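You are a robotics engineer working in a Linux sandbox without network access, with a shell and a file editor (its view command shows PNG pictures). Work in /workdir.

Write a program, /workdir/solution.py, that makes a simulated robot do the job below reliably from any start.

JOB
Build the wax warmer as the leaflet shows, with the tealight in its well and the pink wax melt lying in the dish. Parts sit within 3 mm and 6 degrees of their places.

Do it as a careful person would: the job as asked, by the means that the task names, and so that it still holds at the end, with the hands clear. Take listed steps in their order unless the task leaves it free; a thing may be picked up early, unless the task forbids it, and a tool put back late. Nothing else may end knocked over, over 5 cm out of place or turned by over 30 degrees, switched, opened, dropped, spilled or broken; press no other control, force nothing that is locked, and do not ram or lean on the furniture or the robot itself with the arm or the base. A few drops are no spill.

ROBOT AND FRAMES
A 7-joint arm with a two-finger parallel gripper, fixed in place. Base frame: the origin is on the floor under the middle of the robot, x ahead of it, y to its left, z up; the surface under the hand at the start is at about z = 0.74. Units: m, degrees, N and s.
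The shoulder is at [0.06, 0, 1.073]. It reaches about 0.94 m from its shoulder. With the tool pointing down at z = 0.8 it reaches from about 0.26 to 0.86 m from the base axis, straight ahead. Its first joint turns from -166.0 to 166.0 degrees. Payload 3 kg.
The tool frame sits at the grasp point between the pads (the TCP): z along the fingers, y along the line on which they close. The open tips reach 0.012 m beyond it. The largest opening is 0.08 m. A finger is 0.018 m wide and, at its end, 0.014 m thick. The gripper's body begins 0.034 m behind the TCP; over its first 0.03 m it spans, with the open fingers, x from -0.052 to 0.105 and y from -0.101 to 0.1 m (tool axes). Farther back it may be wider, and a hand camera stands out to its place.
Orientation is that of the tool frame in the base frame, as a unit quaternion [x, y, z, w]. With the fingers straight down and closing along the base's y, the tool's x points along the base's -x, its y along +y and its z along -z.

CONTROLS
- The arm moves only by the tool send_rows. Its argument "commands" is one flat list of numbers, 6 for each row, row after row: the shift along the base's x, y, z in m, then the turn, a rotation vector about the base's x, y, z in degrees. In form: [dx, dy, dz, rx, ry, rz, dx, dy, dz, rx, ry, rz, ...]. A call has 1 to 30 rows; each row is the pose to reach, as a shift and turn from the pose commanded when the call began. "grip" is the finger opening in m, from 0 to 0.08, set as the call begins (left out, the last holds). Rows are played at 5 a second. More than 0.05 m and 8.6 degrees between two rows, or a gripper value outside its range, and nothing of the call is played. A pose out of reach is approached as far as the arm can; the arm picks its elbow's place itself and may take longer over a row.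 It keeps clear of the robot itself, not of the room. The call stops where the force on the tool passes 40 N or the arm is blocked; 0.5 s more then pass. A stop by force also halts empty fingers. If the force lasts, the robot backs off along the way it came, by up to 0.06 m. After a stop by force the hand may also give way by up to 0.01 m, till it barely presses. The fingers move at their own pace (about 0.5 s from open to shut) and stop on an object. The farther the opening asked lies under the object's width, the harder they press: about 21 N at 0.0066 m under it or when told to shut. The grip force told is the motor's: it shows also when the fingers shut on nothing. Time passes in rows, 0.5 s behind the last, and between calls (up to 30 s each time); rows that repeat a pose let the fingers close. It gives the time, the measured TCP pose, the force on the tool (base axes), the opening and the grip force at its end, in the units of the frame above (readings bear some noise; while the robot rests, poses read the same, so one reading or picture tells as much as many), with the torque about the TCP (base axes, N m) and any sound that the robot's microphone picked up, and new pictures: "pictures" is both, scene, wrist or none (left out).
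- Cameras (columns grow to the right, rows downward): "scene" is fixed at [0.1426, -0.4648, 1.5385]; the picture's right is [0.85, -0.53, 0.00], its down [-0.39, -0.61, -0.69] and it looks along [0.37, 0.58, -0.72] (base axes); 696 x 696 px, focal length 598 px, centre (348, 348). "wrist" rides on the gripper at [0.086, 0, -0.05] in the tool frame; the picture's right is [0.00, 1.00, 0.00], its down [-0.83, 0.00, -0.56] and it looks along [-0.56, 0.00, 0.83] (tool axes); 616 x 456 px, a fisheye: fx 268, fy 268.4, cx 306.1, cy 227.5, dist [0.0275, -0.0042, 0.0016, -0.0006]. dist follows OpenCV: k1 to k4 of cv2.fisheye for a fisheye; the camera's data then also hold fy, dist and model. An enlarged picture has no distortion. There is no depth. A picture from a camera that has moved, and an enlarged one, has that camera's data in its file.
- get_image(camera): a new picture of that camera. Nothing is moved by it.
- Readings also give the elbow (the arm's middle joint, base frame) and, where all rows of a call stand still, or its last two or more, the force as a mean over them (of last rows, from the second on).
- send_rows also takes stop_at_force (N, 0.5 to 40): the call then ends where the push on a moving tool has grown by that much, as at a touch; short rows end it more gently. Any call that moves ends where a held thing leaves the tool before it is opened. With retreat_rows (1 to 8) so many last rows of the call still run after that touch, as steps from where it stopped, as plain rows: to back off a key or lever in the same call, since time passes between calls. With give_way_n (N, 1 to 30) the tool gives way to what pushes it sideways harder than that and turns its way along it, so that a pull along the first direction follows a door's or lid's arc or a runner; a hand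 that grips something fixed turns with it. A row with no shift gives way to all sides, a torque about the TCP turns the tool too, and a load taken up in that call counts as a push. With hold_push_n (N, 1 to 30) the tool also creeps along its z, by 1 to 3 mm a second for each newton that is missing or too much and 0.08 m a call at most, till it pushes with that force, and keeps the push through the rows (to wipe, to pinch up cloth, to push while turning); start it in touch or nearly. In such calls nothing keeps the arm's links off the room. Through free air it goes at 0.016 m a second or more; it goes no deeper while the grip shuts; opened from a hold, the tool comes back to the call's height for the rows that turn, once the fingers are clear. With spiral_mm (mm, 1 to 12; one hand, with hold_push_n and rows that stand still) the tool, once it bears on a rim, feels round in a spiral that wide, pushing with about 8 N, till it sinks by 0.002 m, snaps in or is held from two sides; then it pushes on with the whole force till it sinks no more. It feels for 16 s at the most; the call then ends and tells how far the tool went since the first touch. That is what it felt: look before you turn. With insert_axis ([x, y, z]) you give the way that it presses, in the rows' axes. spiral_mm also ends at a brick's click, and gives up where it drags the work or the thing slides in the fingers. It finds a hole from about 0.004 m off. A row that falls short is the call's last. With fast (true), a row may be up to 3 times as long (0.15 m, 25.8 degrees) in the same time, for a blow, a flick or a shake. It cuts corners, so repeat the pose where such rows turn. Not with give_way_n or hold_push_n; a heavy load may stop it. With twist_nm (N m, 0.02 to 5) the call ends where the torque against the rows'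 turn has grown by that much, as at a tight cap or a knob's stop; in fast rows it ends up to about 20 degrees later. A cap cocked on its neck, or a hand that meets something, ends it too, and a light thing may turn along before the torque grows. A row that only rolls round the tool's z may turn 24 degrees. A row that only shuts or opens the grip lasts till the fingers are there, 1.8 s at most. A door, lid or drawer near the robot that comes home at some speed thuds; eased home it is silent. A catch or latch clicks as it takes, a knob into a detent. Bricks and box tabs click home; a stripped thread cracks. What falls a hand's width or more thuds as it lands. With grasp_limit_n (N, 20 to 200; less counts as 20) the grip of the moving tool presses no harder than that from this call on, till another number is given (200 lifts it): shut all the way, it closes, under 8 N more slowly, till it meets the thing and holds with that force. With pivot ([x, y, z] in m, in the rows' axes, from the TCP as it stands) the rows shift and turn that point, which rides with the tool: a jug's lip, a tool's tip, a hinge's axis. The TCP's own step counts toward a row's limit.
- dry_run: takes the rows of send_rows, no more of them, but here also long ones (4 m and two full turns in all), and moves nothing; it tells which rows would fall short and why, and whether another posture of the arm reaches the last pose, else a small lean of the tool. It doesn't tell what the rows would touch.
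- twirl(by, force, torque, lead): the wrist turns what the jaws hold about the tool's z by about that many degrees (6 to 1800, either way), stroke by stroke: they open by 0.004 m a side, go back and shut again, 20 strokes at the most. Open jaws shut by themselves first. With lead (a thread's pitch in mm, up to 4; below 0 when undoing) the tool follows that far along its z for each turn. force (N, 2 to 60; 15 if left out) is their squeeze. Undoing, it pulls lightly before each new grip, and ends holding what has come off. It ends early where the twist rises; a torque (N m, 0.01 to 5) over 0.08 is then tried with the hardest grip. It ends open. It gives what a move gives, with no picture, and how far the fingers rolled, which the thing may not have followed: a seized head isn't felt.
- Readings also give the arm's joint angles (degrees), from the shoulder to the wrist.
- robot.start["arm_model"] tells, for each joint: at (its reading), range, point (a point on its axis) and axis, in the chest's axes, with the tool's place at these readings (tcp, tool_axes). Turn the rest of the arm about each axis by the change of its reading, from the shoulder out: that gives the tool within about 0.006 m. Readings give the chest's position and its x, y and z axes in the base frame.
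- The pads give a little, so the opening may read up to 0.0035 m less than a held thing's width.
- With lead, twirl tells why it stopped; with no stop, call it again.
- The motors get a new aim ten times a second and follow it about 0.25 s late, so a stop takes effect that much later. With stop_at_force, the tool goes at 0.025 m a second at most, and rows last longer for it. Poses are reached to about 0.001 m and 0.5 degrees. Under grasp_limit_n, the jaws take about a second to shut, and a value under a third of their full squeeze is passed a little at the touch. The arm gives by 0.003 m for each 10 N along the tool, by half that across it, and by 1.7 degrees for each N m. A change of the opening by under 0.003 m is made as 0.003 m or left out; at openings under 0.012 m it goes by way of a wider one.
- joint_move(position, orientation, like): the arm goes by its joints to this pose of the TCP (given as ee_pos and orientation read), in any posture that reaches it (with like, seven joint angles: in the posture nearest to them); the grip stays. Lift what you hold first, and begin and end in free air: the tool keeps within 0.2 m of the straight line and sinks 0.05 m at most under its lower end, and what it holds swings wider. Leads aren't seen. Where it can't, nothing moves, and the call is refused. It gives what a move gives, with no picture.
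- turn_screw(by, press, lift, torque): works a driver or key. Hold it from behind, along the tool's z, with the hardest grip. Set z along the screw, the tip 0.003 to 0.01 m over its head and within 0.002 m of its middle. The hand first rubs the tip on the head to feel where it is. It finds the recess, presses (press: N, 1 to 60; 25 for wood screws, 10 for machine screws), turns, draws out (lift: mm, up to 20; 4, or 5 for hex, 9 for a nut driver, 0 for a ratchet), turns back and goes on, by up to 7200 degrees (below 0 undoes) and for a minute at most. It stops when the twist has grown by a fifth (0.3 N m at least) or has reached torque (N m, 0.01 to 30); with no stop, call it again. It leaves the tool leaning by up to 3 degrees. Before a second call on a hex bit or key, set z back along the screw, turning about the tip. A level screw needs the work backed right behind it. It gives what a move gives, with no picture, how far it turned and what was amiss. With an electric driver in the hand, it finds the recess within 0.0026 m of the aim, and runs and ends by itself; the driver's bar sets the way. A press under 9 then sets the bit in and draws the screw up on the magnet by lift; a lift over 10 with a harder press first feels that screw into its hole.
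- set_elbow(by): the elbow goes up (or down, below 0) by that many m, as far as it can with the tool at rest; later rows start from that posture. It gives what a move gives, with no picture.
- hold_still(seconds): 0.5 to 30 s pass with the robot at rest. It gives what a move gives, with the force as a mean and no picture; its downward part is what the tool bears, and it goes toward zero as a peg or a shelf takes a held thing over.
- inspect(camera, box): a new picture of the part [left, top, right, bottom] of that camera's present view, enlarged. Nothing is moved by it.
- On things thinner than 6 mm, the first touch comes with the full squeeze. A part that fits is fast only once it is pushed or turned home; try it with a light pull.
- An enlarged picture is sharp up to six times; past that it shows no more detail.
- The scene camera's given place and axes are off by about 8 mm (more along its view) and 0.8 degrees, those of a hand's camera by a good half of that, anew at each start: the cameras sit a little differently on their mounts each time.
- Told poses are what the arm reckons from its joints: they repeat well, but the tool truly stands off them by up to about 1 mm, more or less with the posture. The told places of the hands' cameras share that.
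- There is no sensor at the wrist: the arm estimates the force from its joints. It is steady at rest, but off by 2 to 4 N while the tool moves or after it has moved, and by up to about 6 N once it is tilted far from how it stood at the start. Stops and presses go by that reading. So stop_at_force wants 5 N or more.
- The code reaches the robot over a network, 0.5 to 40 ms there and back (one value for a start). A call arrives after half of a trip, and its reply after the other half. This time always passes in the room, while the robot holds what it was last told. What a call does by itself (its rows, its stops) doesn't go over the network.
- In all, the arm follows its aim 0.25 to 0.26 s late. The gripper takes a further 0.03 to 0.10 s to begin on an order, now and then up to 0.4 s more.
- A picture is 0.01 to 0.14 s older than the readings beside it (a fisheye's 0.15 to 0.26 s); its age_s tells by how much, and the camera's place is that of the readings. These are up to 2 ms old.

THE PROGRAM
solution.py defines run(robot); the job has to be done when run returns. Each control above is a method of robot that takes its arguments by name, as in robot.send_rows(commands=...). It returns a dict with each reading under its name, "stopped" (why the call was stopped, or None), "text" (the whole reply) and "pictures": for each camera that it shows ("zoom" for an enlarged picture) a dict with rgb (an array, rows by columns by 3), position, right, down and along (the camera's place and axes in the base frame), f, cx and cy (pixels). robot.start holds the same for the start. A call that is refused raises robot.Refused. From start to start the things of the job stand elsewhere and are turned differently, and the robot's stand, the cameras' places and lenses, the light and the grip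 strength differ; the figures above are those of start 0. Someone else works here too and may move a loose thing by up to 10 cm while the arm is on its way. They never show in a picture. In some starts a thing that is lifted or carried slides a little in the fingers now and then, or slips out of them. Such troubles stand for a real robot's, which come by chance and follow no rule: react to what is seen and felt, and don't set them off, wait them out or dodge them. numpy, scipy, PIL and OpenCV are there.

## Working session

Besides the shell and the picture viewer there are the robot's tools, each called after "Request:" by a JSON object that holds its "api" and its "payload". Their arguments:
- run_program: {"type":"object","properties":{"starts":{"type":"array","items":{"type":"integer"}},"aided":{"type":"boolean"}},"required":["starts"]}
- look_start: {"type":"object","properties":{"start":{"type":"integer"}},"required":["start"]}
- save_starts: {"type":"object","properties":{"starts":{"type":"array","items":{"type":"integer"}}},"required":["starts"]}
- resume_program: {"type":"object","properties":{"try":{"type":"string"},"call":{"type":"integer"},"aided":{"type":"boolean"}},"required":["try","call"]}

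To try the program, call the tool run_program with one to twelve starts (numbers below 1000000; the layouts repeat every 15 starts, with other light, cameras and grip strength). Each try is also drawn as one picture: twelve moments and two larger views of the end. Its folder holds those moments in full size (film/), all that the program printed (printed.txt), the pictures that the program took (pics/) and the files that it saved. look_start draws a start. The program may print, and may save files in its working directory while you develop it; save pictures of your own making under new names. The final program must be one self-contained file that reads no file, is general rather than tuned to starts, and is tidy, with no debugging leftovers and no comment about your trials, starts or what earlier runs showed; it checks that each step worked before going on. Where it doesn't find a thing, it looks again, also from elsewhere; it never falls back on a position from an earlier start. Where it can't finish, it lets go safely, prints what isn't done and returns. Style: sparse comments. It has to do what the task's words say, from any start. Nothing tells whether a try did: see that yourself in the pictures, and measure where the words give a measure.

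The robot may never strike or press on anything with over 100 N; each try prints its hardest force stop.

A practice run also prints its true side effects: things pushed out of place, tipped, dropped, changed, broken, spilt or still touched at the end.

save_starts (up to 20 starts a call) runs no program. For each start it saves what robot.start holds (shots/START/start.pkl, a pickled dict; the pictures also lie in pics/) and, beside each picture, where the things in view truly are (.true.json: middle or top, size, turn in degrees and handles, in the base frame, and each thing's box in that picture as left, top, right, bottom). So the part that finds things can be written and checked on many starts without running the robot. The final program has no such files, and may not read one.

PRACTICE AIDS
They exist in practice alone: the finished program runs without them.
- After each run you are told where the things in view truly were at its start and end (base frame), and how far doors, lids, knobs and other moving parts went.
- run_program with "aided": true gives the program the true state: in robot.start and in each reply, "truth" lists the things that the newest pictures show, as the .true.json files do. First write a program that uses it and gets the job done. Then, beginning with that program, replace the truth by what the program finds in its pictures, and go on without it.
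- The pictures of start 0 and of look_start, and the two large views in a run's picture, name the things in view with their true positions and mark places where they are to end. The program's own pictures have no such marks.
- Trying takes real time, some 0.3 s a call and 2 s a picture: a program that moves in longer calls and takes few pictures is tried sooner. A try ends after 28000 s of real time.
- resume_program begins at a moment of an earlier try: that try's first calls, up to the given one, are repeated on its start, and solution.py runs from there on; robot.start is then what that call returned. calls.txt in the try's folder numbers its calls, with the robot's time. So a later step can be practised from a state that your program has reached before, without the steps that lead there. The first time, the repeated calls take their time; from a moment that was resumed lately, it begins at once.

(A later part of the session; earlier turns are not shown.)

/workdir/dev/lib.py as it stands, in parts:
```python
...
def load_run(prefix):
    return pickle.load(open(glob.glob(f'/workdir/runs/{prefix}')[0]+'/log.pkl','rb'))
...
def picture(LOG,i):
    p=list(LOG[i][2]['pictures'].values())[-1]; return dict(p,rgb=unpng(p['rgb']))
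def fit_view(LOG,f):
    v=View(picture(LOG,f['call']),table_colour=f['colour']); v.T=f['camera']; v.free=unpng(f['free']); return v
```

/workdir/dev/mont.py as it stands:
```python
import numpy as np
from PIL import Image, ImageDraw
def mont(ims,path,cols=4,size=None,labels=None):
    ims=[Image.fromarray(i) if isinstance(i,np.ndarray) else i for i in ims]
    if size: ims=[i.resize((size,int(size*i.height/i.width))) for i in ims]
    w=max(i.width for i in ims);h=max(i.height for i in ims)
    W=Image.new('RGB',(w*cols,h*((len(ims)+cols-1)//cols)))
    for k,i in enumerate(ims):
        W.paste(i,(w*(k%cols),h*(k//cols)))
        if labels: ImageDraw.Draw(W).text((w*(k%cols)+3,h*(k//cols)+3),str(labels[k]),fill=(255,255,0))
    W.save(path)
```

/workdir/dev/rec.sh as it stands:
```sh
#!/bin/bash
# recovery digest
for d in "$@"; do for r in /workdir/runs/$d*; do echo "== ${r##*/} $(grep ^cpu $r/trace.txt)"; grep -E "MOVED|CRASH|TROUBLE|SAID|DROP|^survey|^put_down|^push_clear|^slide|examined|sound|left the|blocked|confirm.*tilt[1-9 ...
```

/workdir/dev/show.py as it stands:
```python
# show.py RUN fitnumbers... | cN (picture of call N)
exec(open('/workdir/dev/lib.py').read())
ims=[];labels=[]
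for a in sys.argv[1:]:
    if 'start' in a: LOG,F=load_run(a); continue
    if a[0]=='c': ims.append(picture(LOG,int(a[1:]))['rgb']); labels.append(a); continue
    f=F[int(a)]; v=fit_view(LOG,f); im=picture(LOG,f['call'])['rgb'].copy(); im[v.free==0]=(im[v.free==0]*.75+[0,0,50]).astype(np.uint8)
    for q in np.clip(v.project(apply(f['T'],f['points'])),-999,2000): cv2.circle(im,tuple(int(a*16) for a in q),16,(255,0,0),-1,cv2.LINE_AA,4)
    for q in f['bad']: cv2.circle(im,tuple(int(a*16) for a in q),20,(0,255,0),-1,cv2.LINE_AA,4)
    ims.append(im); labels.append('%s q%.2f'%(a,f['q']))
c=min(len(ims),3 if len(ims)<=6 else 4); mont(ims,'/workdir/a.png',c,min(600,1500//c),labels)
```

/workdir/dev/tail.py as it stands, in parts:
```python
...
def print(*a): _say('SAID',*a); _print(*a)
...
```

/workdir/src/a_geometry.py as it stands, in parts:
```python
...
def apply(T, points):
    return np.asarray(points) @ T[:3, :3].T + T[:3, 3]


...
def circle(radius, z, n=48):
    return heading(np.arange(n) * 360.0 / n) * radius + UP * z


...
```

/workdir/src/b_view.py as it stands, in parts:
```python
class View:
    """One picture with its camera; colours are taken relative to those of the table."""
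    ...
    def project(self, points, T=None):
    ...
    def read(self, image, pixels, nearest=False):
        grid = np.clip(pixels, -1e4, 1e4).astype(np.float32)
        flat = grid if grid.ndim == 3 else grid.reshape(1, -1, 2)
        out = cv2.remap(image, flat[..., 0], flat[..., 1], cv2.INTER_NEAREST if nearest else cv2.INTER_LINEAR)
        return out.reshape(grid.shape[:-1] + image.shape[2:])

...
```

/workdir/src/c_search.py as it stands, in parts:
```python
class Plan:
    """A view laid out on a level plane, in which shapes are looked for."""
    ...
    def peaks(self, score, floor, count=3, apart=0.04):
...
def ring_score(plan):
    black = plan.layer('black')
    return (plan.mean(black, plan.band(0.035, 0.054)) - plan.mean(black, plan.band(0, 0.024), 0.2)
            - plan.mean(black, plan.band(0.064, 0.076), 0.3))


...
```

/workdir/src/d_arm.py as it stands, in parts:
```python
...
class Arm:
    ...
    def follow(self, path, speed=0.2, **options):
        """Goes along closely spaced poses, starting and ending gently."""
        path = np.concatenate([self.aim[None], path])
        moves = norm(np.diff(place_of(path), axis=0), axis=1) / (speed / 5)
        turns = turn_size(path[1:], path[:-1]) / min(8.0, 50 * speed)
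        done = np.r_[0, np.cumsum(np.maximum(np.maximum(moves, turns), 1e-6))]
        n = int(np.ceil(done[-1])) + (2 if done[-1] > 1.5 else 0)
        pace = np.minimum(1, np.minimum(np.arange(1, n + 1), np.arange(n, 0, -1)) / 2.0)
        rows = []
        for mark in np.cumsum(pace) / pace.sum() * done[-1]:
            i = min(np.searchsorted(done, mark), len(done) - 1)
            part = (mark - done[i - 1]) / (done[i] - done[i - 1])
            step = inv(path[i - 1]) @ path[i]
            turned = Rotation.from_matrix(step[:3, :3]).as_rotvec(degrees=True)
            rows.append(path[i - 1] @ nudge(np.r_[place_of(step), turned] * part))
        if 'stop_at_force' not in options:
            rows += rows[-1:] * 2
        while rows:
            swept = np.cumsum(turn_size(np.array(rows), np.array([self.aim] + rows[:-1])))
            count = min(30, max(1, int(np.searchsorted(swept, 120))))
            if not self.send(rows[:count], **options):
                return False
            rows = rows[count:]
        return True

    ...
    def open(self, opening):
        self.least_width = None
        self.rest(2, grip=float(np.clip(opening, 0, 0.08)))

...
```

```bash
cd /workdir; N=26 dev/rec.sh 021
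```

```text
== 021_start26 cpu 39 calls 247
TROUBLE Missed the post did not go in
fit154 @144 confirm post zoom q0.10 e0.16 n16 [467.4 414.2 744.8] lean 4.3 yaw 0 d[ 0.4 -0.4 -2.3] ERR[-26.9 -47.9  19.2] tilt
ex True [489.2 424.4 768.1] lean 90.0 yaw 86
TROUBLE Trouble the post does not sit right
ex True [489.  424.5 768. ] lean 90.0 yaw 86
TROUBLE Hemmed the post cannot be reached
push_clear post3
TROUBLE Trouble the post cannot be pushed clear
ex True [489.  424.4 768.1] lean 90.0 yaw 86
TROUBLE Hemmed the post cannot be reached
push_clear post3
TROUBLE Trouble the post cannot be pushed clear
ex True [489.  424.5 768. ] lean 90.0 yaw 86
TROUBLE Hemmed the post cannot be reached
push_clear post3
TROUBLE Trouble the post cannot be pushed clear
ex True [489.  424.4 767.6] lean 90.0 yaw 86
TROUBLE Hemmed the post cannot be reached
push_clear post3
TROUBLE Trouble the post cannot be pushed clear
ex True [489.5 424.2 769.6] lean 90.0 yaw 86
TROUBLE Hemmed the post cannot be reached
push_clear post3
TROUBLE Trouble the post cannot be pushed clear
ex True [489.1 424.4 768.4] lean 90.0 yaw 86
TROUBLE Hemmed the post cannot be reached
== 021_start31 cpu 58 calls 598
TROUBLE Missed the post did not go in
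DROP 13 18
MOVED dish ring [0.54, 0.57, 0.764] 62.0 20
ex False 
survey
ex False 
survey
ex False 
survey
ex False 
TROUBLE Trouble the ring was not found
ex False 
survey
ex False 
survey
ex False 
survey
ex False 
TROUBLE Trouble the ring was not found
ex False 
survey
ex False 
survey
ex False 
survey
ex False 
== 021_start32 cpu 83 calls 294
2 TROUBLE Missed the post did not go in
DROP 11 14
MOVED dish ring [0.33, 0.522, 0.835] -21.0 0
ex True [330.1 521.3 832. ] lean 0.0 yaw 180
TROUBLE Hemmed the ring cannot be reached
push_clear ring
MOVED dish ring [0.311, 0.521, 0.835] -20.0 0
ex True [310.7 520.8 831.9] lean 0.0 yaw 180
TROUBLE Hemmed the ring cannot be reached
push_clear ring
MOVED dish ring [0.312, 0.542, 0.834] -21.0 7
ex True [311.9 541.7 831.3] lean 7.0 yaw 89
TROUBLE Hemmed the ring cannot be reached
push_clear ring
ex True [313.  539.8 831.1] lean 6.6 yaw 0
TROUBLE Hemmed the ring cannot be reached
push_clear ring
MOVED warmer foot [0.324, 0.529, 0.751] -143.0 0
MOVED tealight [0.323, 0.528, 0.764] 124.0 0
ex True [315.  537.9 830.8] lean 7.0 yaw 89
TROUBLE Hemmed the ring cannot be reached
push_clear ring
MOVED warmer foot [0.333, 0.517, 0.751] -144.0 0
MOVED tealight [0.332, 0.517, 0.764] 123.0 0
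MOVED dish ring [0.324, 0.525, 0.834] -22.0 7
ex True [323.3 524.2 830.9] lean 6.6 yaw -1
== 021_start33 cpu 49 calls 279
DROP 7 13
MOVED dish ring [0.59, 0.092, 0.761] -90.0 6
ex True [590.   92.7 757.9] lean 6.2 yaw -179
DROP 17 20
MOVED wax dish [0.566, 0.186, 0.841] 46.0 14
ex True [566.5 182.4 826.5] lean 13.8 yaw 178
TROUBLE Hemmed the dish cannot be reached
push_clear dish
TROUBLE Trouble the dish cannot be pushed clear
ex True [566.3 182.5 826.4] lean 13.7 yaw 178
TROUBLE Hemmed the dish cannot be reached
push_clear dish
TROUBLE Trouble the dish cannot be pushed clear
ex True [566.3 182.3 826.6] lean 13.9 yaw 2
TROUBLE Hemmed the dish cannot be reached
push_clear dish
TROUBLE Trouble the dish cannot be pushed clear
ex True [566.5 182.3 826.6] lean 13.8 yaw 178
TROUBLE Hemmed the dish cannot be reached
push_clear dish
TROUBLE Trouble the dish cannot be pushed clear
ex True [566.4 182.4 826.3] lean 13.7 yaw 90
TROUBLE Hemmed the dish cannot be reached
push_clear dish
TROUBLE Trouble the dish cannot be pushed clear
ex True [566.6 182.2 826.9] lean 14.0 yaw 2
== 021_start34 cpu 76 calls 246
DROP 11 14
MOVED dish ring [0.555, 0.079, 0.835] -122.0 0
ex True [555.3  79.6 831.9] lean 0.0 yaw 0
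TROUBLE Hemmed the ring cannot be reached
push_clear ring
MOVED dish ring [0.556, 0.085, 0.833] -121.0 6
ex True [556.1  85.8 829.8] lean 6.5 yaw -89
TROUBLE Hemmed the ring cannot be reached
push_clear ring
TROUBLE Trouble the ring cannot be pushed clear
ex True [556.1  85.8 829.9] lean 6.6 yaw -179
TROUBLE Hemmed the ring cannot be reached
push_clear ring
TROUBLE Trouble the ring cannot be pushed clear
ex True [556.2  85.9 829.7] lean 6.4 yaw -179
TROUBLE Hemmed the ring cannot be reached
push_clear ring
TROUBLE Trouble the ring cannot be pushed clear
ex True [556.3  85.9 829.7] lean 6.6 yaw 0
TROUBLE Hemmed the ring cannot be reached
push_clear ring
TROUBLE Trouble the ring cannot be pushed clear
ex True [556.4  86.  830. ] lean 7.1 yaw -179
TROUBLE Hemmed the ring cannot be reached
push_clear ring
TROUBLE Trouble the ring cannot be pushed clear
== 021_start35 cpu 64 calls 390
TROUBLE Missed the tealight could not be lined up
put_down
MOVED tealight [0.374, 0.555, 0.748] 94.0 0
ex True [374.  554.6 740. ] lean 0.0 yaw -0
2 TROUBLE Missed the post did not go in
DROP 10 20
MOVED dish ring [0.361, 0.59, 0.758] 23.0 16
ex False 
survey
ex True [360.9 590.2 755.7] lean 16.1 yaw 92
DROP 13 21
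MOVED wax dish [0.446, 0.504, 0.766] -43.0 9
ex True [443.7 504.4 750.9] lean 8.5 yaw 88
DROP 11 14
MOVED wax melt [0.381, 0.661, 0.841] -54.0 0
ex True [381.3 661.  832.1] lean 0.0 yaw 17
slide_melt
ex True [383.4 663.7 831.9] lean 0.0 yaw 5
TROUBLE Trouble the melt does not sit right
ex True [383.4 663.8 831.8] lean 0.0 yaw 11
slide_melt
ex True [385.9 665.  831.9] lean 0.0 yaw 1
TROUBLE Trouble the melt does not sit right
ex True [385.9 665.  831.7] lean 0.0 yaw 6
slide_melt
```

```bash
cd /workdir; sed -n '/^pick post3/,/^confirm post3/p' runs/021_start26/trace.txt | cut -c1-215 | sed 's/stop_at_force/sf/'
```

```text
pick post3
  #97 t140 rows2 {'grip': 0.034} [427.6 483.4 876.6] F [-1.4 -0.2  0.4] w34.0 
  #98 t142 rows8  [465.9 631.7 887.6] F [-0.4  0.5 -1.2] w34.0 
    fit90 @99 fit holder zoom q1.00 e1.00 n131 [497.3 600.6 739.5] lean 0.2 yaw 136 d[-0.7 -0.3 -0.4] ERR[-1.7  0.5 -0.5] tilt0
  #100 t144 rows6  [465.1 631.6 850.7] F [-0.8 -0.7 -0.9] w34.0 
    fit91 @101 fit holder zoom q1.00 e1.00 n130 [497.8 600.5 739.6] lean 0.2 yaw 136 d[ 0.5 -0.   0. ] ERR[-1.2  0.5 -0.4] tilt0
  #102 t145 rows3  [465.7 632.1 850.7] F [-0.6 -0.4 -0.4] w34.0 
  #103 t148 rows7 {'sf': 7.0} [465.6 632.1 807.5] F [-0.2 -1.   0.7] w34.0 
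  #104 t149 rows5 {'grip': 0.0, 'grasp_limit_n': 40} [465.6 632.1 807.2] F [ 0.2 -1.   1.2] w11.9 
  #105 t151 rows8  [465.9 631.8 832.4] F [-2.   0.3 -1.8] w11.9 
line_up post3
  #106 t155 rows16  [466.6 414.4 853.5] F [ 0.4 -0.7  1. ] w11.9 
    fit92 @107 fit foot zoom q0.84 e0.89 n110 [467.2 460.6 739.8] lean 0.2 yaw 30 d[0.1 0.3 0.1] ERR[-1.8  0.6 -0.2] tilt0 x5
    fit97 @108 measure_load post wide q0.94 e0.80 n103 [466.3 417.5 789.8] lean 2.2 yaw 176 inhand d[-3.   0.8  1.7] r[-0.4 -2.1 -0.3] ERR[-0.6  1.9 -2.8] tilt0 TRUE[ 0.3 -0.5 -1. ] x4
  #109 t156 rows3  [467.  413.6 855.4] F [ 0.1 -0.5 -1.8] w11.9 
  #110 t158 rows5 {'sf': 7.0} [467.3 413.6 834. ] F [-0.5  0.2  1.2] w11.9 
  #111 t159 rows2  [467.3 413.7 833.6] F [-0.4  0.6  1.1] w11.9 
    fit101 @112 fit foot zoom q0.79 e0.81 n70 [467.4 460.6 740. ] lean 0.2 yaw 30 d[ 0.2 -0.   0.2] ERR[-1.6  0.6  0. ] tilt0 x5
    fit106 @113 measure_load post wide q0.95 e0.85 n101 [467.4 412.9 771.6] lean 1.5 yaw 176 inhand d[-1.6  0.5  0. ] r[-0.6 -0.7 -0.4] ERR[-0.5  1.  -0.9] tilt2 TRUE[-0.2 -0.6 -0.9] x4
    fit110 @114 measure_post_end post zoom q0.99 e0.99 n98 [467.5 412.9 771.6] lean 0.8 yaw 176 d[-0.1  1.6 -0. ] ERR[-0.8  0.5 -0.9] tilt2
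    fit111 @114 measure_post_end foot zoom q1.00 e1.00 n51 [467.  414.5 762. ] lean 0.0 yaw 0 d[-0. -0. -0.] ERR[ -2.  -45.5  22. ] tilt0
  #115 t160 rows3  [467.3 414.4 827.8] F [-0.2  0.5  0.1] w11.9 
  #116 t164 rows18 {'sf': 7.0} [467.6 414.5 823. ] F [-1.5  0.1  0.9] w11.9 stopped in row 17: force
  #117 t166 rows17 {'sf': 12} [467.5 414.9 822.9] F [-1.   0.8  1.7] w11.9 stopped in row 7: force
TROUBLE Missed the post did not go in
recover post3
  #118 t168 rows9  [467.6 414.8 862.5] F [ 0.3 -1.4 -1.2] w11.9 
line_up post3
  #119 t171 rows8  [467.2 414.1 853.9] F [-0.6 -0.4 -1.4] w11.9 
    fit112 @120 fit foot zoom q0.86 e0.88 n108 [467.2 460.8 740.1] lean 0.2 yaw 30 d[-0.1  0.2  0.1] ERR[-1.7  0.8  0.1] tilt0 x5
    fit117 @121 measure_load post wide q0.96 e0.86 n101 [467.1 414.3 791.9] lean 0.7 yaw 176 inhand d[-0.2  0.1  1.1] r[ 0.1  0.7 -0.3] ERR[-1.   1.9 -0.6] tilt2 TRUE[ 0.9 -1.1  0.5] x4
  #122 t172 rows3  [467.1 414.6 852.7] F [-0.5 -0.7 -0.3] w11.9 
  #123 t174 rows5 {'sf': 7.0} [466.5 414.7 830.6] F [-0.1 -0.3  0.6] w11.9 
  #124 t174 rows2  [467.  414.7 830.8] F [-0.2 -0.6 -0.1] w11.9 
    fit121 @125 fit foot zoom q0.78 e0.81 n69 [467.5 460.6 740.1] lean 0.2 yaw 30 d[ 0.2 -0.2  0. ] ERR[-1.5  0.6  0.1] tilt0 x5
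    fit127 @126 measure_load post wide q0.97 e0.89 n145 [469.  426.  750.8] lean 12.3 yaw 175 inhand d[ 2.2  0.1 -3.2] r[-0.1  1.7  0.1] ERR[ -0.7   3.2 -19.6] tilt2 TRUE[  4.   -1.2 -23.1] x4
    fit130 @127 measure_post_end foot zoom q0.69 e0.75 n80 [467.7 420.7 759.5] lean 5.8 yaw 176 d[-0.3  0.   0. ] ERR[ -1.4 -40.4  19.5] tilt0 x2
  #128 t177 rows10  [467.4 415.8 863.5] F [ 0.3 -1.1  1.1] w11.9 
    fit132 @129 fit foot zoom q0.82 e0.86 n86 [467.2 460.6 740. ] lean 0.1 yaw 29 d[-0.1  0.  -0.1] ERR[-1.8  0.6 -0. ] tilt0 x5
    fit137 @130 measure_load post wide q0.95 e0.85 n123 [466.9 415.3 791.2] lean 0.3 yaw 176 inhand d[-0.3 -0.1  0.8] r[ 0.1 -0.1  0. ] ERR[ -1.    2.  -11.3] tilt7 TRUE[  1.6  -1.4 -10.5] x4
  #131 t179 rows3  [467.4 415.9 863.5] F [ 0.3 -1.1  1.3] w11.9 
  #132 t180 rows5 {'sf': 7.0} [467.3 415.6 841.4] F [-1.   0.4 -0.3] w11.9 
  #133 t181 rows2  [467.4 415.6 841.7] F [-0.7  0.2 -0.4] w11.9 
    fit141 @134 fit foot zoom q0.77 e0.79 n57 [467.4 460.7 740.1] lean 0.1 yaw 30 d[0.2 0.1 0.1] ERR[-1.6  0.7  0.1] tilt0 x5
    fit146 @135 measure_load post wide q0.97 e0.92 n125 [467.1 414.8 769.6] lean 0.1 yaw 176 inhand d[-0.  -0.3  0.6] r[0.2 0.1 0. ] ERR[ -0.9   1.7 -10.9] tilt7 TRUE[  1.4  -1.3 -10.3]
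    fit147 @136 measure_post_end post zoom q0.73 e0.77 n85 [467.1 414.5 770.2] lean 0.1 yaw 176 d[ 0.3 -0.3  0. ] ERR[ -1.    1.5 -10.3] tilt7
    fit148 @136 measure_post_end foot zoom q0.92 e0.92 n47 [467.  414.7 762. ] lean 0.0 yaw 0 d[ 0.  -0.1 -0. ] ERR[ -2.  -45.3  22. ] tilt0
  #137 t183 rows3  [467.3 415.8 837.5] F [-1.4 -0.3  0.3] w11.9 
  #138 t187 rows18 {'sf': 7.0} [467.7 415.6 828.1] F [0.2 0.4 1.9] w11.9 
  #139 t189 rows8 {'sf': 7.0} [467.2 415.7 823.1] F [-0.8 -1.   3.2] w11.9 stopped in row 6: force
  #140 t191 rows9 {'sf': 12} [467.6 415.9 823. ] F [ 0.3 -0.9  1.8] w11.9 stopped in row 8: force
  #141 t192 rows2 {'grip': 0.03} [467.5 415.9 823. ] F [ 0.5 -0.9  1. ] w29.9 
  #142 t194 rows8  [467.2 415.6 881.3] F [-0.9 -1.1  0. ] w29.9 
confirm post3
pick post3
  #164 t223 rows2 {'grip': 0.034} [492.5 466.6 907.9] F [-0.3 -0.8  0.6] w33.9 
TROUBLE Hemmed the post cannot be reached
recover post3
push_clear post3
TROUBLE Trouble the post cannot be pushed clear
find post3
examine post3
  #165 t224 rows3  [492.5 466.6 907.9] F [-0.2 -0.9  0.4] w33.9 
  #167 t228 rows18  [491.8 466.4 907.7] F [-0.5 -1.   0.2] w33.9 
    joint fit184 0.73 [489.3 424.6 768.7] lean 90.8 yaw -94 brass post ERR[-0.8  2.   0.1] tilt90
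    joint fit186 0.66 [495.6 507.8 763.9] lean 85.2 yaw -4 brass post ERR[-0.7  0.6 -0.5] tilt90
    joint fit188 0.75 [489.3 424.6 768.6] lean 90.7 yaw -4 brass post ERR[-0.8  2.   0.1] tilt90
  #169 t230 rows3  [492.7 466.5 907.9] F [-0.3 -0.7 -0.3] w33.9 
  #171 t234 rows18  [492.9 466.6 908.4] F [-0.4  1.   0.3] w33.9 
    joint fit190 0.93 [489.  424.4 768.5] lean 90.5 yaw -94 brass post ERR[-1.2  1.8  0.1] tilt90
    joint fit192 0.91 [489.  424.4 768.5] lean 90.6 yaw -4 brass post ERR[-1.2  1.8  0.1] tilt90
    joint fit194 0.61 [494.4 507.4 766.6] lean 88.5 yaw -4 brass post ERR[-1.4 -0.  -0.3] tilt90
    examined True [489.  424.4 768.1] lean 90.0 yaw 86
pick post3
  #173 t236 rows2 {'grip': 0.034} [492.9 466.6 908.4] F [-0.3  1.1  0.2] w33.9 
TROUBLE Hemmed the post cannot be reached
recover post3
push_clear post3
TROUBLE Trouble the post cannot be pushed clear
find post3
examine post3
  #174 t238 rows3  [491.7 466.5 908.2] F [0.  1.3 0.6] w33.9 
  #176 t242 rows18  [491.5 466.9 908. ] F [-0.2  0.4 -0.4] w33.9 
    joint fit196 0.73 [489.2 424.5 768.6] lean 90.9 yaw -94 brass post ERR[-0.9  1.9 -0.1] tilt90
    joint fit198 0.57 [495.4 507.7 764.2] lean 86.0 yaw -4 brass post ERR[-0.8  0.4 -0.8] tilt90
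    joint fit200 0.77 [489.2 424.5 768.6] lean 90.9 yaw -4 brass post ERR[-0.9  1.9 -0.1] tilt90
  #178 t244 rows3  [491.4 466.9 908. ] F [ 0.4  0.4 -0.2] w33.9 
  #180 t248 rows18  [492.1 466.7 907.5] F [-0.8  0.   0.3] w33.9 
    joint fit202 0.94 [489.  424.5 768.3] lean 90.5 yaw -93 brass post ERR[-1.2  1.9 -0. ] tilt90
    joint fit204 0.93 [489.  424.5 768.3] lean 90.5 yaw -4 brass post ERR[-1.2  1.9 -0. ] tilt90
    joint fit206 0.62 [494.4 507.5 766.6] lean 88.6 yaw -4 brass post ERR[-1.4  0.1 -0.4] tilt90
    examined True [489.  424.5 768. ] lean 90.0 yaw 86
pick post3
  #182 t249 rows2 {'grip': 0.034} [492.1 466.7 907.5] F [-0.5  0.2  0.7] w33.9 
TROUBLE Hemmed the post cannot be reached
recover post3
push_clear post3
TROUBLE Trouble the post cannot be pushed clear
find post3
examine post3
  #183 t251 rows3  [492.1 466.7 907.4] F [-0.5  0.2  0.5] w33.9 
  #185 t255 rows18  [492.1 466.6 907.4] F [-1.7  0.2  0.2] w33.9 
    joint fit208 0.76 [489.2 424.4 769.1] lean 90.8 yaw -94 brass post ERR[-0.7  1.8  0.5] tilt90
    joint fit210 0.59 [495.6 507.5 765. ] lean 86.3 yaw -4 brass post ERR[-0.7  0.2 -0.3] tilt90
    joint fit212 0.70 [489.3 424.4 769.2] lean 90.9 yaw -4 brass post ERR[-0.7  1.8  0.5] tilt90
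  #187 t257 rows3  [492.2 466.7 908.3] F [-1.2  0.9  0.4] w33.9 
  #189 t261 rows18  [492.4 466.7 908.2] F [-0.9 -1.9 -0.6] w33.9 
    joint fit214 0.95 [489.  424.4 767.9] lean 90.3 yaw -93 brass post ERR[-1.3  1.8 -0.4] tilt90
    joint fit216 0.93 [489.  424.4 767.9] lean 90.4 yaw -4 brass post ERR[-1.3  1.8 -0.4] tilt90
    joint fit218 0.61 [494.3 507.3 766.4] lean 88.8 yaw -4 brass post ERR[-1.4 -0.1 -0.7] tilt90
    examined True [489.  424.4 767.6] lean 90.0 yaw 86
pick post3
  #191 t263 rows2 {'grip': 0.034} [492.4 466.6 908.2] F [-1.  -2.2 -0.6] w33.9 
TROUBLE Hemmed the post cannot be reached
recover post3
push_clear post3
TROUBLE Trouble the post cannot be pushed clear
find post3
examine post3
  #192 t264 rows3  [491.3 466.4 907.3] F [-0.7 -0.2  0.7] w33.9 
  #194 t268 rows18  [492.2 466.6 907.4] F [-1.6  0.1 -0.4] w33.9 
    joint fit220 0.72 [489.3 424.5 769.6] lean 91.0 yaw -94 brass post ERR[-0.7  1.9  0.9] tilt90
    joint fit222 0.58 [495.7 507.6 764.9] lean 85.6 yaw -4 brass post ERR[-0.6  0.4  0.2] tilt90
    joint fit224 0.73 [489.4 424.5 769.6] lean 90.9 yaw -4 brass post ERR[-0.7  1.8  0.9] tilt90
  #196 t270 rows3  [492.2 466.9 908.2] F [-1.1  0.9 -0.1] w33.9 
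  #198 t274 rows18  [492.4 466.7 908.7] F [-0.9 -0.2  0.8] w33.9 
    joint fit226 0.84 [489.5 424.2 770.1] lean 90.6 yaw -94 brass post ERR[-0.7  1.6  1.6] tilt90
    joint fit228 0.85 [489.5 424.2 770.1] lean 90.6 yaw -4 brass post ERR[-0.7  1.6  1.6] tilt90
    joint fit230 0.55 [495.1 506.9 768.7] lean 88.9 yaw -4 brass post ERR[-0.8 -0.5  1.5] tilt90
    examined True [489.5 424.2 769.6] lean 90.0 yaw 86
pick post3
  #200 t276 rows2 {'grip': 0.034} [492.4 466.7 908.7] F [-1.  -0.1  1.1] w33.9 
TROUBLE Hemmed the post cannot be reached
recover post3
push_clear post3
TROUBLE Trouble the post cannot be pushed clear
find post3
examine post3
  #201 t278 rows3  [492.4 466.7 908.7] F [-1.  -0.2  0.9] w33.9 
  #203 t282 rows18  [491.7 466.7 909.8] F [-0.2  0.8  0.1] w33.9 
    joint fit232 0.73 [489.3 424.4 769.1] lean 90.9 yaw -94 brass post ERR[-0.7  1.8  0.4] tilt90
    joint fit236 0.75 [489.4 424.4 769.1] lean 91.0 yaw -4 brass post ERR[-0.7  1.8  0.4] tilt90
  #205 t284 rows3  [492.  466.7 908.5] F [ 0.6 -0.2  0.7] w33.9 
  #207 t288 rows18  [492.2 466.7 908.6] F [ 0.1 -1.7  0.8] w33.9 
    joint fit238 0.90 [489.1 424.4 768.8] lean 90.5 yaw -94 brass post ERR[-1.2  1.8  0.4] tilt90
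    joint fit240 0.92 [489.1 424.4 768.8] lean 90.5 yaw -4 brass post ERR[-1.2  1.8  0.4] tilt90
    joint fit242 0.60 [494.5 507.8 766.5] lean 87.9 yaw -4 brass post ERR[-1.3  0.4  0.1] tilt90
    examined True [489.1 424.4 768.4] lean 90.0 yaw 86
pick post3
  #209 t290 rows2 {'grip': 0.034} [492.2 466.7 908.5] F [-0.1 -1.5  0.6] w33.9 
TROUBLE Hemmed the post cannot be reached
recover post3
push_clear post3
TROUBLE Trouble the post cannot be pushed clear
find post3
examine post3
  #210 t291 rows3  [492.2 466.7 908.5] F [-0.2 -1.7  0.8] w33.9 
  #212 t295 rows18  [491.8 466.6 908. ] F [-1.5 -0.1 -0.1] w33.9 
    joint fit244 0.70 [489.3 424.5 769. ] lean 91.0 yaw -94 brass post ERR[-0.8  1.9  0.3] tilt90
    joint fit246 0.58 [495.5 507.7 764.6] lean 86.0 yaw -4 brass post ERR[-0.8  0.4 -0.4] tilt90
    joint fit248 0.70 [489.3 424.5 769.1] lean 91.1 yaw -4 brass post ERR[-0.8  1.9  0.3] tilt90
  #214 t297 rows3  [491.8 466.6 908.1] F [-1.7 -0.1 -0.3] w33.9 
  #216 t301 rows18  [492.6 466.6 908.3] F [-1.4 -0.1 -0.2] w33.9 
    joint fit250 0.91 [489.1 424.4 768.8] lean 90.5 yaw -94 brass post ERR[-1.1  1.8  0.4] tilt90
    joint fit252 0.92 [489.1 424.4 768.8] lean 90.5 yaw -4 brass post ERR[-1.1  1.8  0.4] tilt90
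    joint fit254 0.58 [494.6 507.3 767.3] lean 88.8 yaw -4 brass post ERR[-1.2 -0.1  0.2] tilt90
    examined True [489.1 424.4 768.4] lean 90.0 yaw 86
pick post3
  #218 t303 rows2 {'grip': 0.034} [492.6 466.6 908.3] F [-1.5 -0.1 -0.1] w33.9 
TROUBLE Hemmed the post cannot be reached
recover post3
push_clear post3
TROUBLE Trouble the post cannot be pushed clear
find post3
examine post3
  #219 t305 rows3  [492.6 466.6 908.3] F [-1.5  0.   0. ] w33.9 
  #221 t309 rows18  [492.3 467.  908.4] F [-1.8  1.   2. ] w33.9 
    joint fit256 0.77 [489.2 424.5 768.8] lean 90.8 yaw -94 brass post ERR[-0.8  1.8  0.2] tilt90
    joint fit258 0.58 [495.5 507.6 764.8] lean 86.3 yaw -4 brass post ERR[-0.8  0.3 -0.5] tilt90
    joint fit260 0.80 [489.2 424.5 768.9] lean 91.0 yaw -4 brass post ERR[-0.8  1.9  0.1] tilt90
  #223 t310 rows3  [492.2 467.1 908.4] F [-2.1  1.2  2. ] w33.9 
  #225 t315 rows18  [492.4 467.  908.2] F [-0.2 -0.7 -0.2] w33.9 
    joint fit262 0.91 [489.2 424.2 768.9] lean 90.6 yaw -94 brass post ERR[-1.   1.6  0.5] tilt90
    joint fit264 0.93 [489.2 424.2 768.9] lean 90.6 yaw -4 brass post ERR[-1.   1.6  0.5] tilt90
    joint fit266 0.57 [494.7 507.2 767.3] lean 88.7 yaw -4 brass post ERR[-1.2 -0.2  0.2] tilt90
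    examined True [489.2 424.2 768.5] lean 90.0 yaw 86
pick post3
  #227 t316 rows2 {'grip': 0.034} [492.5 467.  908.2] F [-0.5 -0.4 -0.1] w33.9 
TROUBLE Hemmed the post cannot be reached
recover post3
push_clear post3
TROUBLE Trouble the post cannot be pushed clear
find post3
examine post3
  #228 t318 rows3  [492.5 467.  908.1] F [-0.3 -0.5 -0.1] w33.9 
  #230 t322 rows18  [492.4 466.6 908.2] F [-1.3 -0.7 -1.5] w33.9 
    joint fit268 0.74 [489.3 424.6 768.8] lean 90.8 yaw -94 brass post ERR[-0.7  2.   0.2] tilt90
    joint fit270 0.57 [495.7 507.9 764.1] lean 85.5 yaw -4 brass post ERR[-0.6  0.6 -0.5] tilt90
    joint fit272 0.76 [489.3 424.6 769. ] lean 91.0 yaw -4 brass post ERR[-0.7  2.   0.2] tilt90
  #232 t324 rows3  [492.4 466.6 908.2] F [-1.3 -0.7 -1.4] w33.9 
  #234 t328 rows18  [492.1 467.2 908.1] F [-0.6 -0.8  0.6] w33.9 
    joint fit274 0.91 [489.2 424.5 768.4] lean 90.4 yaw -93 brass post ERR[-1.1  1.9  0.1] tilt90
    joint fit276 0.93 [489.2 424.5 768.4] lean 90.4 yaw -4 brass post ERR[-1.1  1.9  0.1] tilt90
    joint fit278 0.60 [494.6 507.8 766. ] lean 87.8 yaw -4 brass post ERR[-1.2  0.5 -0.3] tilt90
    examined True [489.2 424.5 768.1] lean 90.0 yaw 86
pick post3
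  #236 t330 rows2 {'grip': 0.034} [492.2 467.2 908.1] F [-0.8 -0.8  0.9] w33.9 
TROUBLE Hemmed the post cannot be reached
recover post3
push_clear post3
TROUBLE Trouble the post cannot be pushed clear
find post3
examine post3
  #237 t331 rows3  [492.2 467.2 908.1] F [-0.8 -0.8  0.6] w33.9 
  #239 t336 rows18  [492.4 466.5 908. ] F [-0.9 -0.6 -0.2] w33.9 
    joint fit280 0.73 [489.3 424.6 768.9] lean 90.9 yaw -94 brass post ERR[-0.7  2.   0.3] tilt90
    joint fit282 0.56 [495.6 507.6 764.7] lean 86.2 yaw -4 brass post ERR[-0.7  0.4 -0.5] tilt90
    joint fit284 0.72 [489.4 424.6 768.9] lean 91.0 yaw -4 brass post ERR[-0.7  2.   0.2] tilt90
  #241 t337 rows3  [492.4 466.5 908. ] F [-0.9 -0.6 -0.3] w33.9 
  #243 t342 rows18  [492.2 467.2 907.9] F [-0.7 -1.  -0.2] w33.9 
    joint fit286 0.92 [489.  424.3 768.6] lean 90.4 yaw -93 brass post ERR[-1.2  1.7  0.2] tilt90
    joint fit288 0.94 [489.  424.3 768.5] lean 90.4 yaw -4 brass post ERR[-1.2  1.7  0.2] tilt90
    joint fit290 0.61 [494.5 507.2 766.7] lean 88.5 yaw -4 brass post ERR[-1.3 -0.2 -0.2] tilt90
    examined True [489.  424.3 768.2] lean 90.0 yaw 86
pick post3
  #245 t343 rows2 {'grip': 0.034} [492.2 467.2 907.8] F [-0.7 -1.  -0.1] w33.9 
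TROUBLE Hemmed the post cannot be reached
SAID Stopped: the post cannot be reached. Not set in: post3, ring, dish, melt.
  #246 t345 rows8  [492.4 466.7 988.1] F [-0.7  0.3 -1.2] w33.9 
cpu 39 calls 247
```

```bash
cd /workdir; for r in runs/0{14,16,17,18,21}*; do echo -n "${r##*/}:$(grep -c 'post did not go in' $r/trace.txt)/$(grep -c '^line_up post' $r/trace.txt) "; done; echo; sed -n '/^pick tealight/,/^put_down/p' runs/021_start35/trace.txt | cut -c1-200 | sed 's/stop_at_force/sf/' | sed -n '8,34p'
```

```text
014_start1:1/4 014_start14:0/3 014_start15:0/3 014_start16:1/4 014_start17:1/4 014_start18:0/2 014_start19:0/3 014_start20:0/3 016_start18:0/6 016_start21:1/5 016_start22:0/5 016_start23:0/4 017_start23:0/4 018_start24:0/0 018_start25:0/0 018_start26:3/6 018_start27:0/0 021_start26:1/4 021_start31:1/4 021_start32:2/5 021_start33:0/3 021_start34:0/3 021_start35:2/5 
    fit29 @26 fit tealight zoom q1.00 e1.00 n95 [326.6 821.6 740.2] lean 0.2 yaw 9 d[ 0.   0.1 -0. ] ERR[-0.4 -0.3  0.2] tilt0
  #27 t43 rows3  [326.8 821.8 779.6] F [-0.6  2.1  1.7] w59.9 
  #28 t44 rows4 {'sf': 7.0} [327.  821.6 763.3] F [0.2 0.1 0.9] w59.9 
  #29 t46 rows5 {'grip': 0.0, 'grasp_limit_n': 20} [327.  821.5 763.2] F [0.1 0.1 0.6] w36.4 
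  #30 t49 rows8  [327.  821.8 788. ] F [-0.8  0.6  0.3] w36.4 
line_up tealight
  #31 t54 rows22  [388.4 667.9 815.4] F [ 0.9 -0.9 -1.2] w36.2 
    fit30 @32 fit foot zoom q0.80 e0.91 n137 [387.9 667.9 739.9] lean 0.0 yaw 59 d[-0.3  0.  -0. ] ERR[-0.1 -0.1 -0.1] tilt0 x5
    fit35 @33 measure_load tealight wide q0.70 e0.52 n52 [382.9 670.6 782.9] lean 13.6 yaw -82 inhand d[-6.  -0.1  9.6] r[ -0.2 -13.3   0. ] ERR[-4.4  1.8 -6.3] tilt2 TRUE[ 0.6 -0.3  3.5] x4
  #34 t57 rows14  [347.8 524.9 810.4] F [2.2 0.2 0. ] w36.2 
    fit39 @35 fit foot wide q0.95 e0.95 n126 [388.1 668.4 739.7] lean 0.0 yaw 59 d[ 0.2  0.5 -0.2] ERR[ 0.1  0.4 -0.3] tilt0
    fit40 @36 measure_load tealight wide q0.99 e0.99 n76 [351.7 523.1 782.6] lean 8.7 yaw -87 inhand d[ 0.3 -0.5  5.2] r[ 0.4 -1.3  0.1] ERR[-0.3  0.7 -1.5] tilt8 TRUE[ 1.1 -0.   3.7]
  #37 t61 rows14  [387.6 668.5 820.6] F [ 1.5 -0.5 -1. ] w36.2 
    fit41 @38 fit foot zoom q0.81 e0.89 n134 [387.8 668.3 739.9] lean 0.0 yaw 59 d[-0.2 -0.1  0.1] ERR[-0.2  0.3 -0.1] tilt0 x5
    fit48 @39 measure_load tealight wide q0.59 e0.61 n41 [378.4 673.8 788.4] lean 34.5 yaw -91 inhand d[ 0.5 -0.3  0.3] r[ 0.3  2.1 -0. ] ERR[-5.7  3.5 -7. ] tilt0 TRUE[ 6.9  0.  -6.8] x4
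  #40 t65 rows14  [348.2 524.5 810.3] F [ 1.3 -0.2 -1.3] w36.2 
    fit50 @41 fit foot wide q0.98 e0.98 n128 [388.  668.7 739.7] lean 0.1 yaw 59 d[ 0.2  0.4 -0.2] ERR[ 0.   0.7 -0.3] tilt0
    fit51 @42 measure_load tealight wide q0.97 e0.98 n76 [352.  522.9 783.1] lean 8.7 yaw -87 inhand d[ 0.1 -0.5  4.6] r[ 0.3 -1.4  0.1] ERR[-1.   0.4 -1. ] tilt9 TRUE[ 1.4 -0.6  3.6]
  #43 t68 rows14  [387.8 668.  819.1] F [ 1.3 -0.6  0.7] w36.2 
    fit52 @44 fit foot zoom q0.82 e0.94 n136 [387.8 668.3 740. ] lean 0.0 yaw 59 d[-0.2 -0.4  0.3] ERR[-0.2  0.3 -0. ] tilt0 x5
    fit60 @45 measure_load tealight wide q0.69 e0.67 n51 [378.4 673.1 786.9] lean 34.3 yaw -91 inhand d[-0.2  0.   0.9] r[-0.2  0.1 -0.4] ERR[-6.7  3.  -7.5] tilt0 TRUE[ 7.  -0.7 -6.6] x4
  #46 t72 rows15  [344.8 530.1 811.9] F [2.3 0.3 0.3] w36.2 
    fit61 @47 fit foot wide q0.00 e0.00 n0 [387.8 668.3 740. ] lean 0.0 yaw 59 d[0. 0. 0.] ERR[-0.2  0.3 -0. ] tilt0 x5
    fit72 @48 fit foot wide q0.18 e0.29 n22 [410.4 557.6 739.8] lean 0.0 yaw 87 d[ 2.6 -0.7 -0.2] ERR[  22.4 -110.4   -0.2] tilt0 x3
    fit67 @49 fit foot wide q0.19 e0.29 n23 [409.8 557.  739.7] lean 0.0 yaw 88 d[-0.3 -0.2 -0.1] ERR[  21.8 -111.    -0.3] tilt0 x5
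    fit75 @50 fit foot wide q0.18 e0.27 n22 [409.7 557.  739.8] lean 0.0 yaw 88 d[ 2.5 -1.8  0.1] ERR[  21.7 -111.    -0.2] tilt0 x5
    fit79 @51 fit foot wide q0.12 e0.20 n18 [450.3 578.6 739.5] lean 0.1 yaw 28 d[ 0.2 -0.2 -0.2] ERR[ 62.3 -89.4  -0.5] tilt0 x5
```

```bash
cd /workdir; python3 dev/show.py 021_start26 106 127 146 021_start35 35 40 48; python3 - <<'E'
exec(open('dev/lib.py').read())
ims=[]
for r,fs in(('021_start26',(106,127,146)),('021_start35',(35,40,48))):
    L,F=load_run(r)
    for i in fs:
        f=F[i]; v=fit_view(L,f); im=picture(L,f['call'])['rgb']; x0,y0,s=216,170,2.6
        z=cv2.resize(im[y0:y0+230,x0:x0+180],None,fx=s,fy=s,interpolation=cv2.INTER_CUBIC)
        for q in v.project(apply(f['T'],f['points'])):
            cv2.circle(z,tuple(int(a) for a in (q-[x0,y0]+.5)*s),1,(255,0,0),-1)
        ims.append(z)
cv2.imwrite('a.png',cv2.resize(np.hstack(ims),None,fx=.62,fy=.62,interpolation=cv2.INTER_AREA)[...,::-1])
E
```

```text
(no output)
```

View /workdir/a.png

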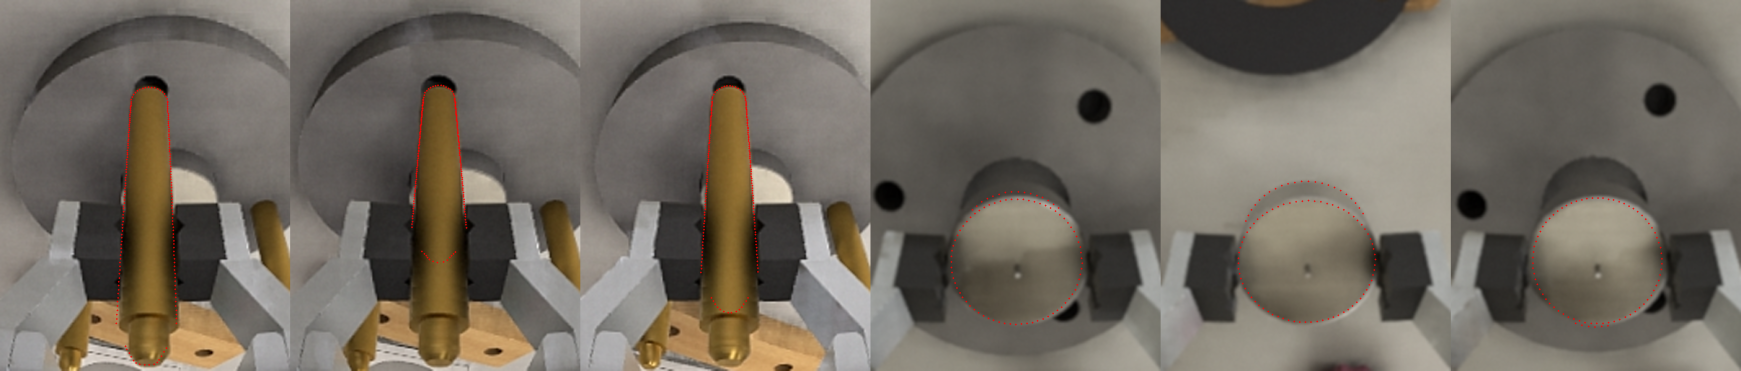

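```bash
cd /workdir; sed -n '/^DROP/,$p' runs/021_start31/trace.txt | grep -E "joint|examined|survey" | head -8 | cut -c1-150; python3 - <<'E'
exec(open('dev/lib.py').read())
ims=[];lab=[]
for r in('021_start31','021_start35'):
    L,F=load_run(r)
    col=[f['colour'] for f in F if f['colour'] is not None][0]
    f=[f for f in F if f['name']=='tealight'][0]; v=fit_view(L,f); M=inv(v.told)@v.T
    d=[i for i,(n,k,c) in enumerate(L) if c.get('stopped')=='dropped on purpose'][0]
    p=[i for i,(n,k,c) in enumerate(L) if i>d and n=='get_image'][:2]
    P={'31':[.54,.57,.764],'35':[.361,.59,.758]}[r[-2:]]
    for i in p:
        ims.append(picture(L,i)['rgb']); lab.append('%s c%d'%(r,i))
        v=View(picture(L,i),col); v.T=v.told@M
        for z in (.74,.77):
            pl=Plan(v,z,np.array(P),.15); print(r,i,z,[('%.2f'%s,np.round((q-P)[:2]*1e3)) for s,q,_ in pl.peaks(ring_score(pl),.1)])
mont(ims,'a.png',4,400,lab)
E
```

```text
    examined False 
survey
    examined False 
survey
    examined False 
survey
    examined False 
    examined False 
021_start31 148 0.74 [('0.30', array([4., 7.]))]
021_start31 148 0.77 [('0.23', array([-5.,  5.]))]
021_start31 150 0.74 [('0.20', array([-7.,  2.]))]
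021_start31 150 0.77 [('0.29', array([-0.,  5.])), ('0.11', array([-16., -71.]))]
021_start35 209 0.74 [('0.32', array([ 8., 13.])), ('0.11', array([82., 50.])), ('0.10', array([83., -8.]))]
021_start35 209 0.77 [('0.29', array([3., 2.])), ('0.14', array([78., 31.]))]
021_start35 211 0.74 [('0.32', array([ 7., 10.])), ('0.12', array([91.,  3.])), ('0.12', array([  5., 116.]))]
021_start35 211 0.77 [('0.29', array([20.,  2.])), ('0.11', array([103.,  -1.])), ('0.11', array([-57.,  -1.]))]
```

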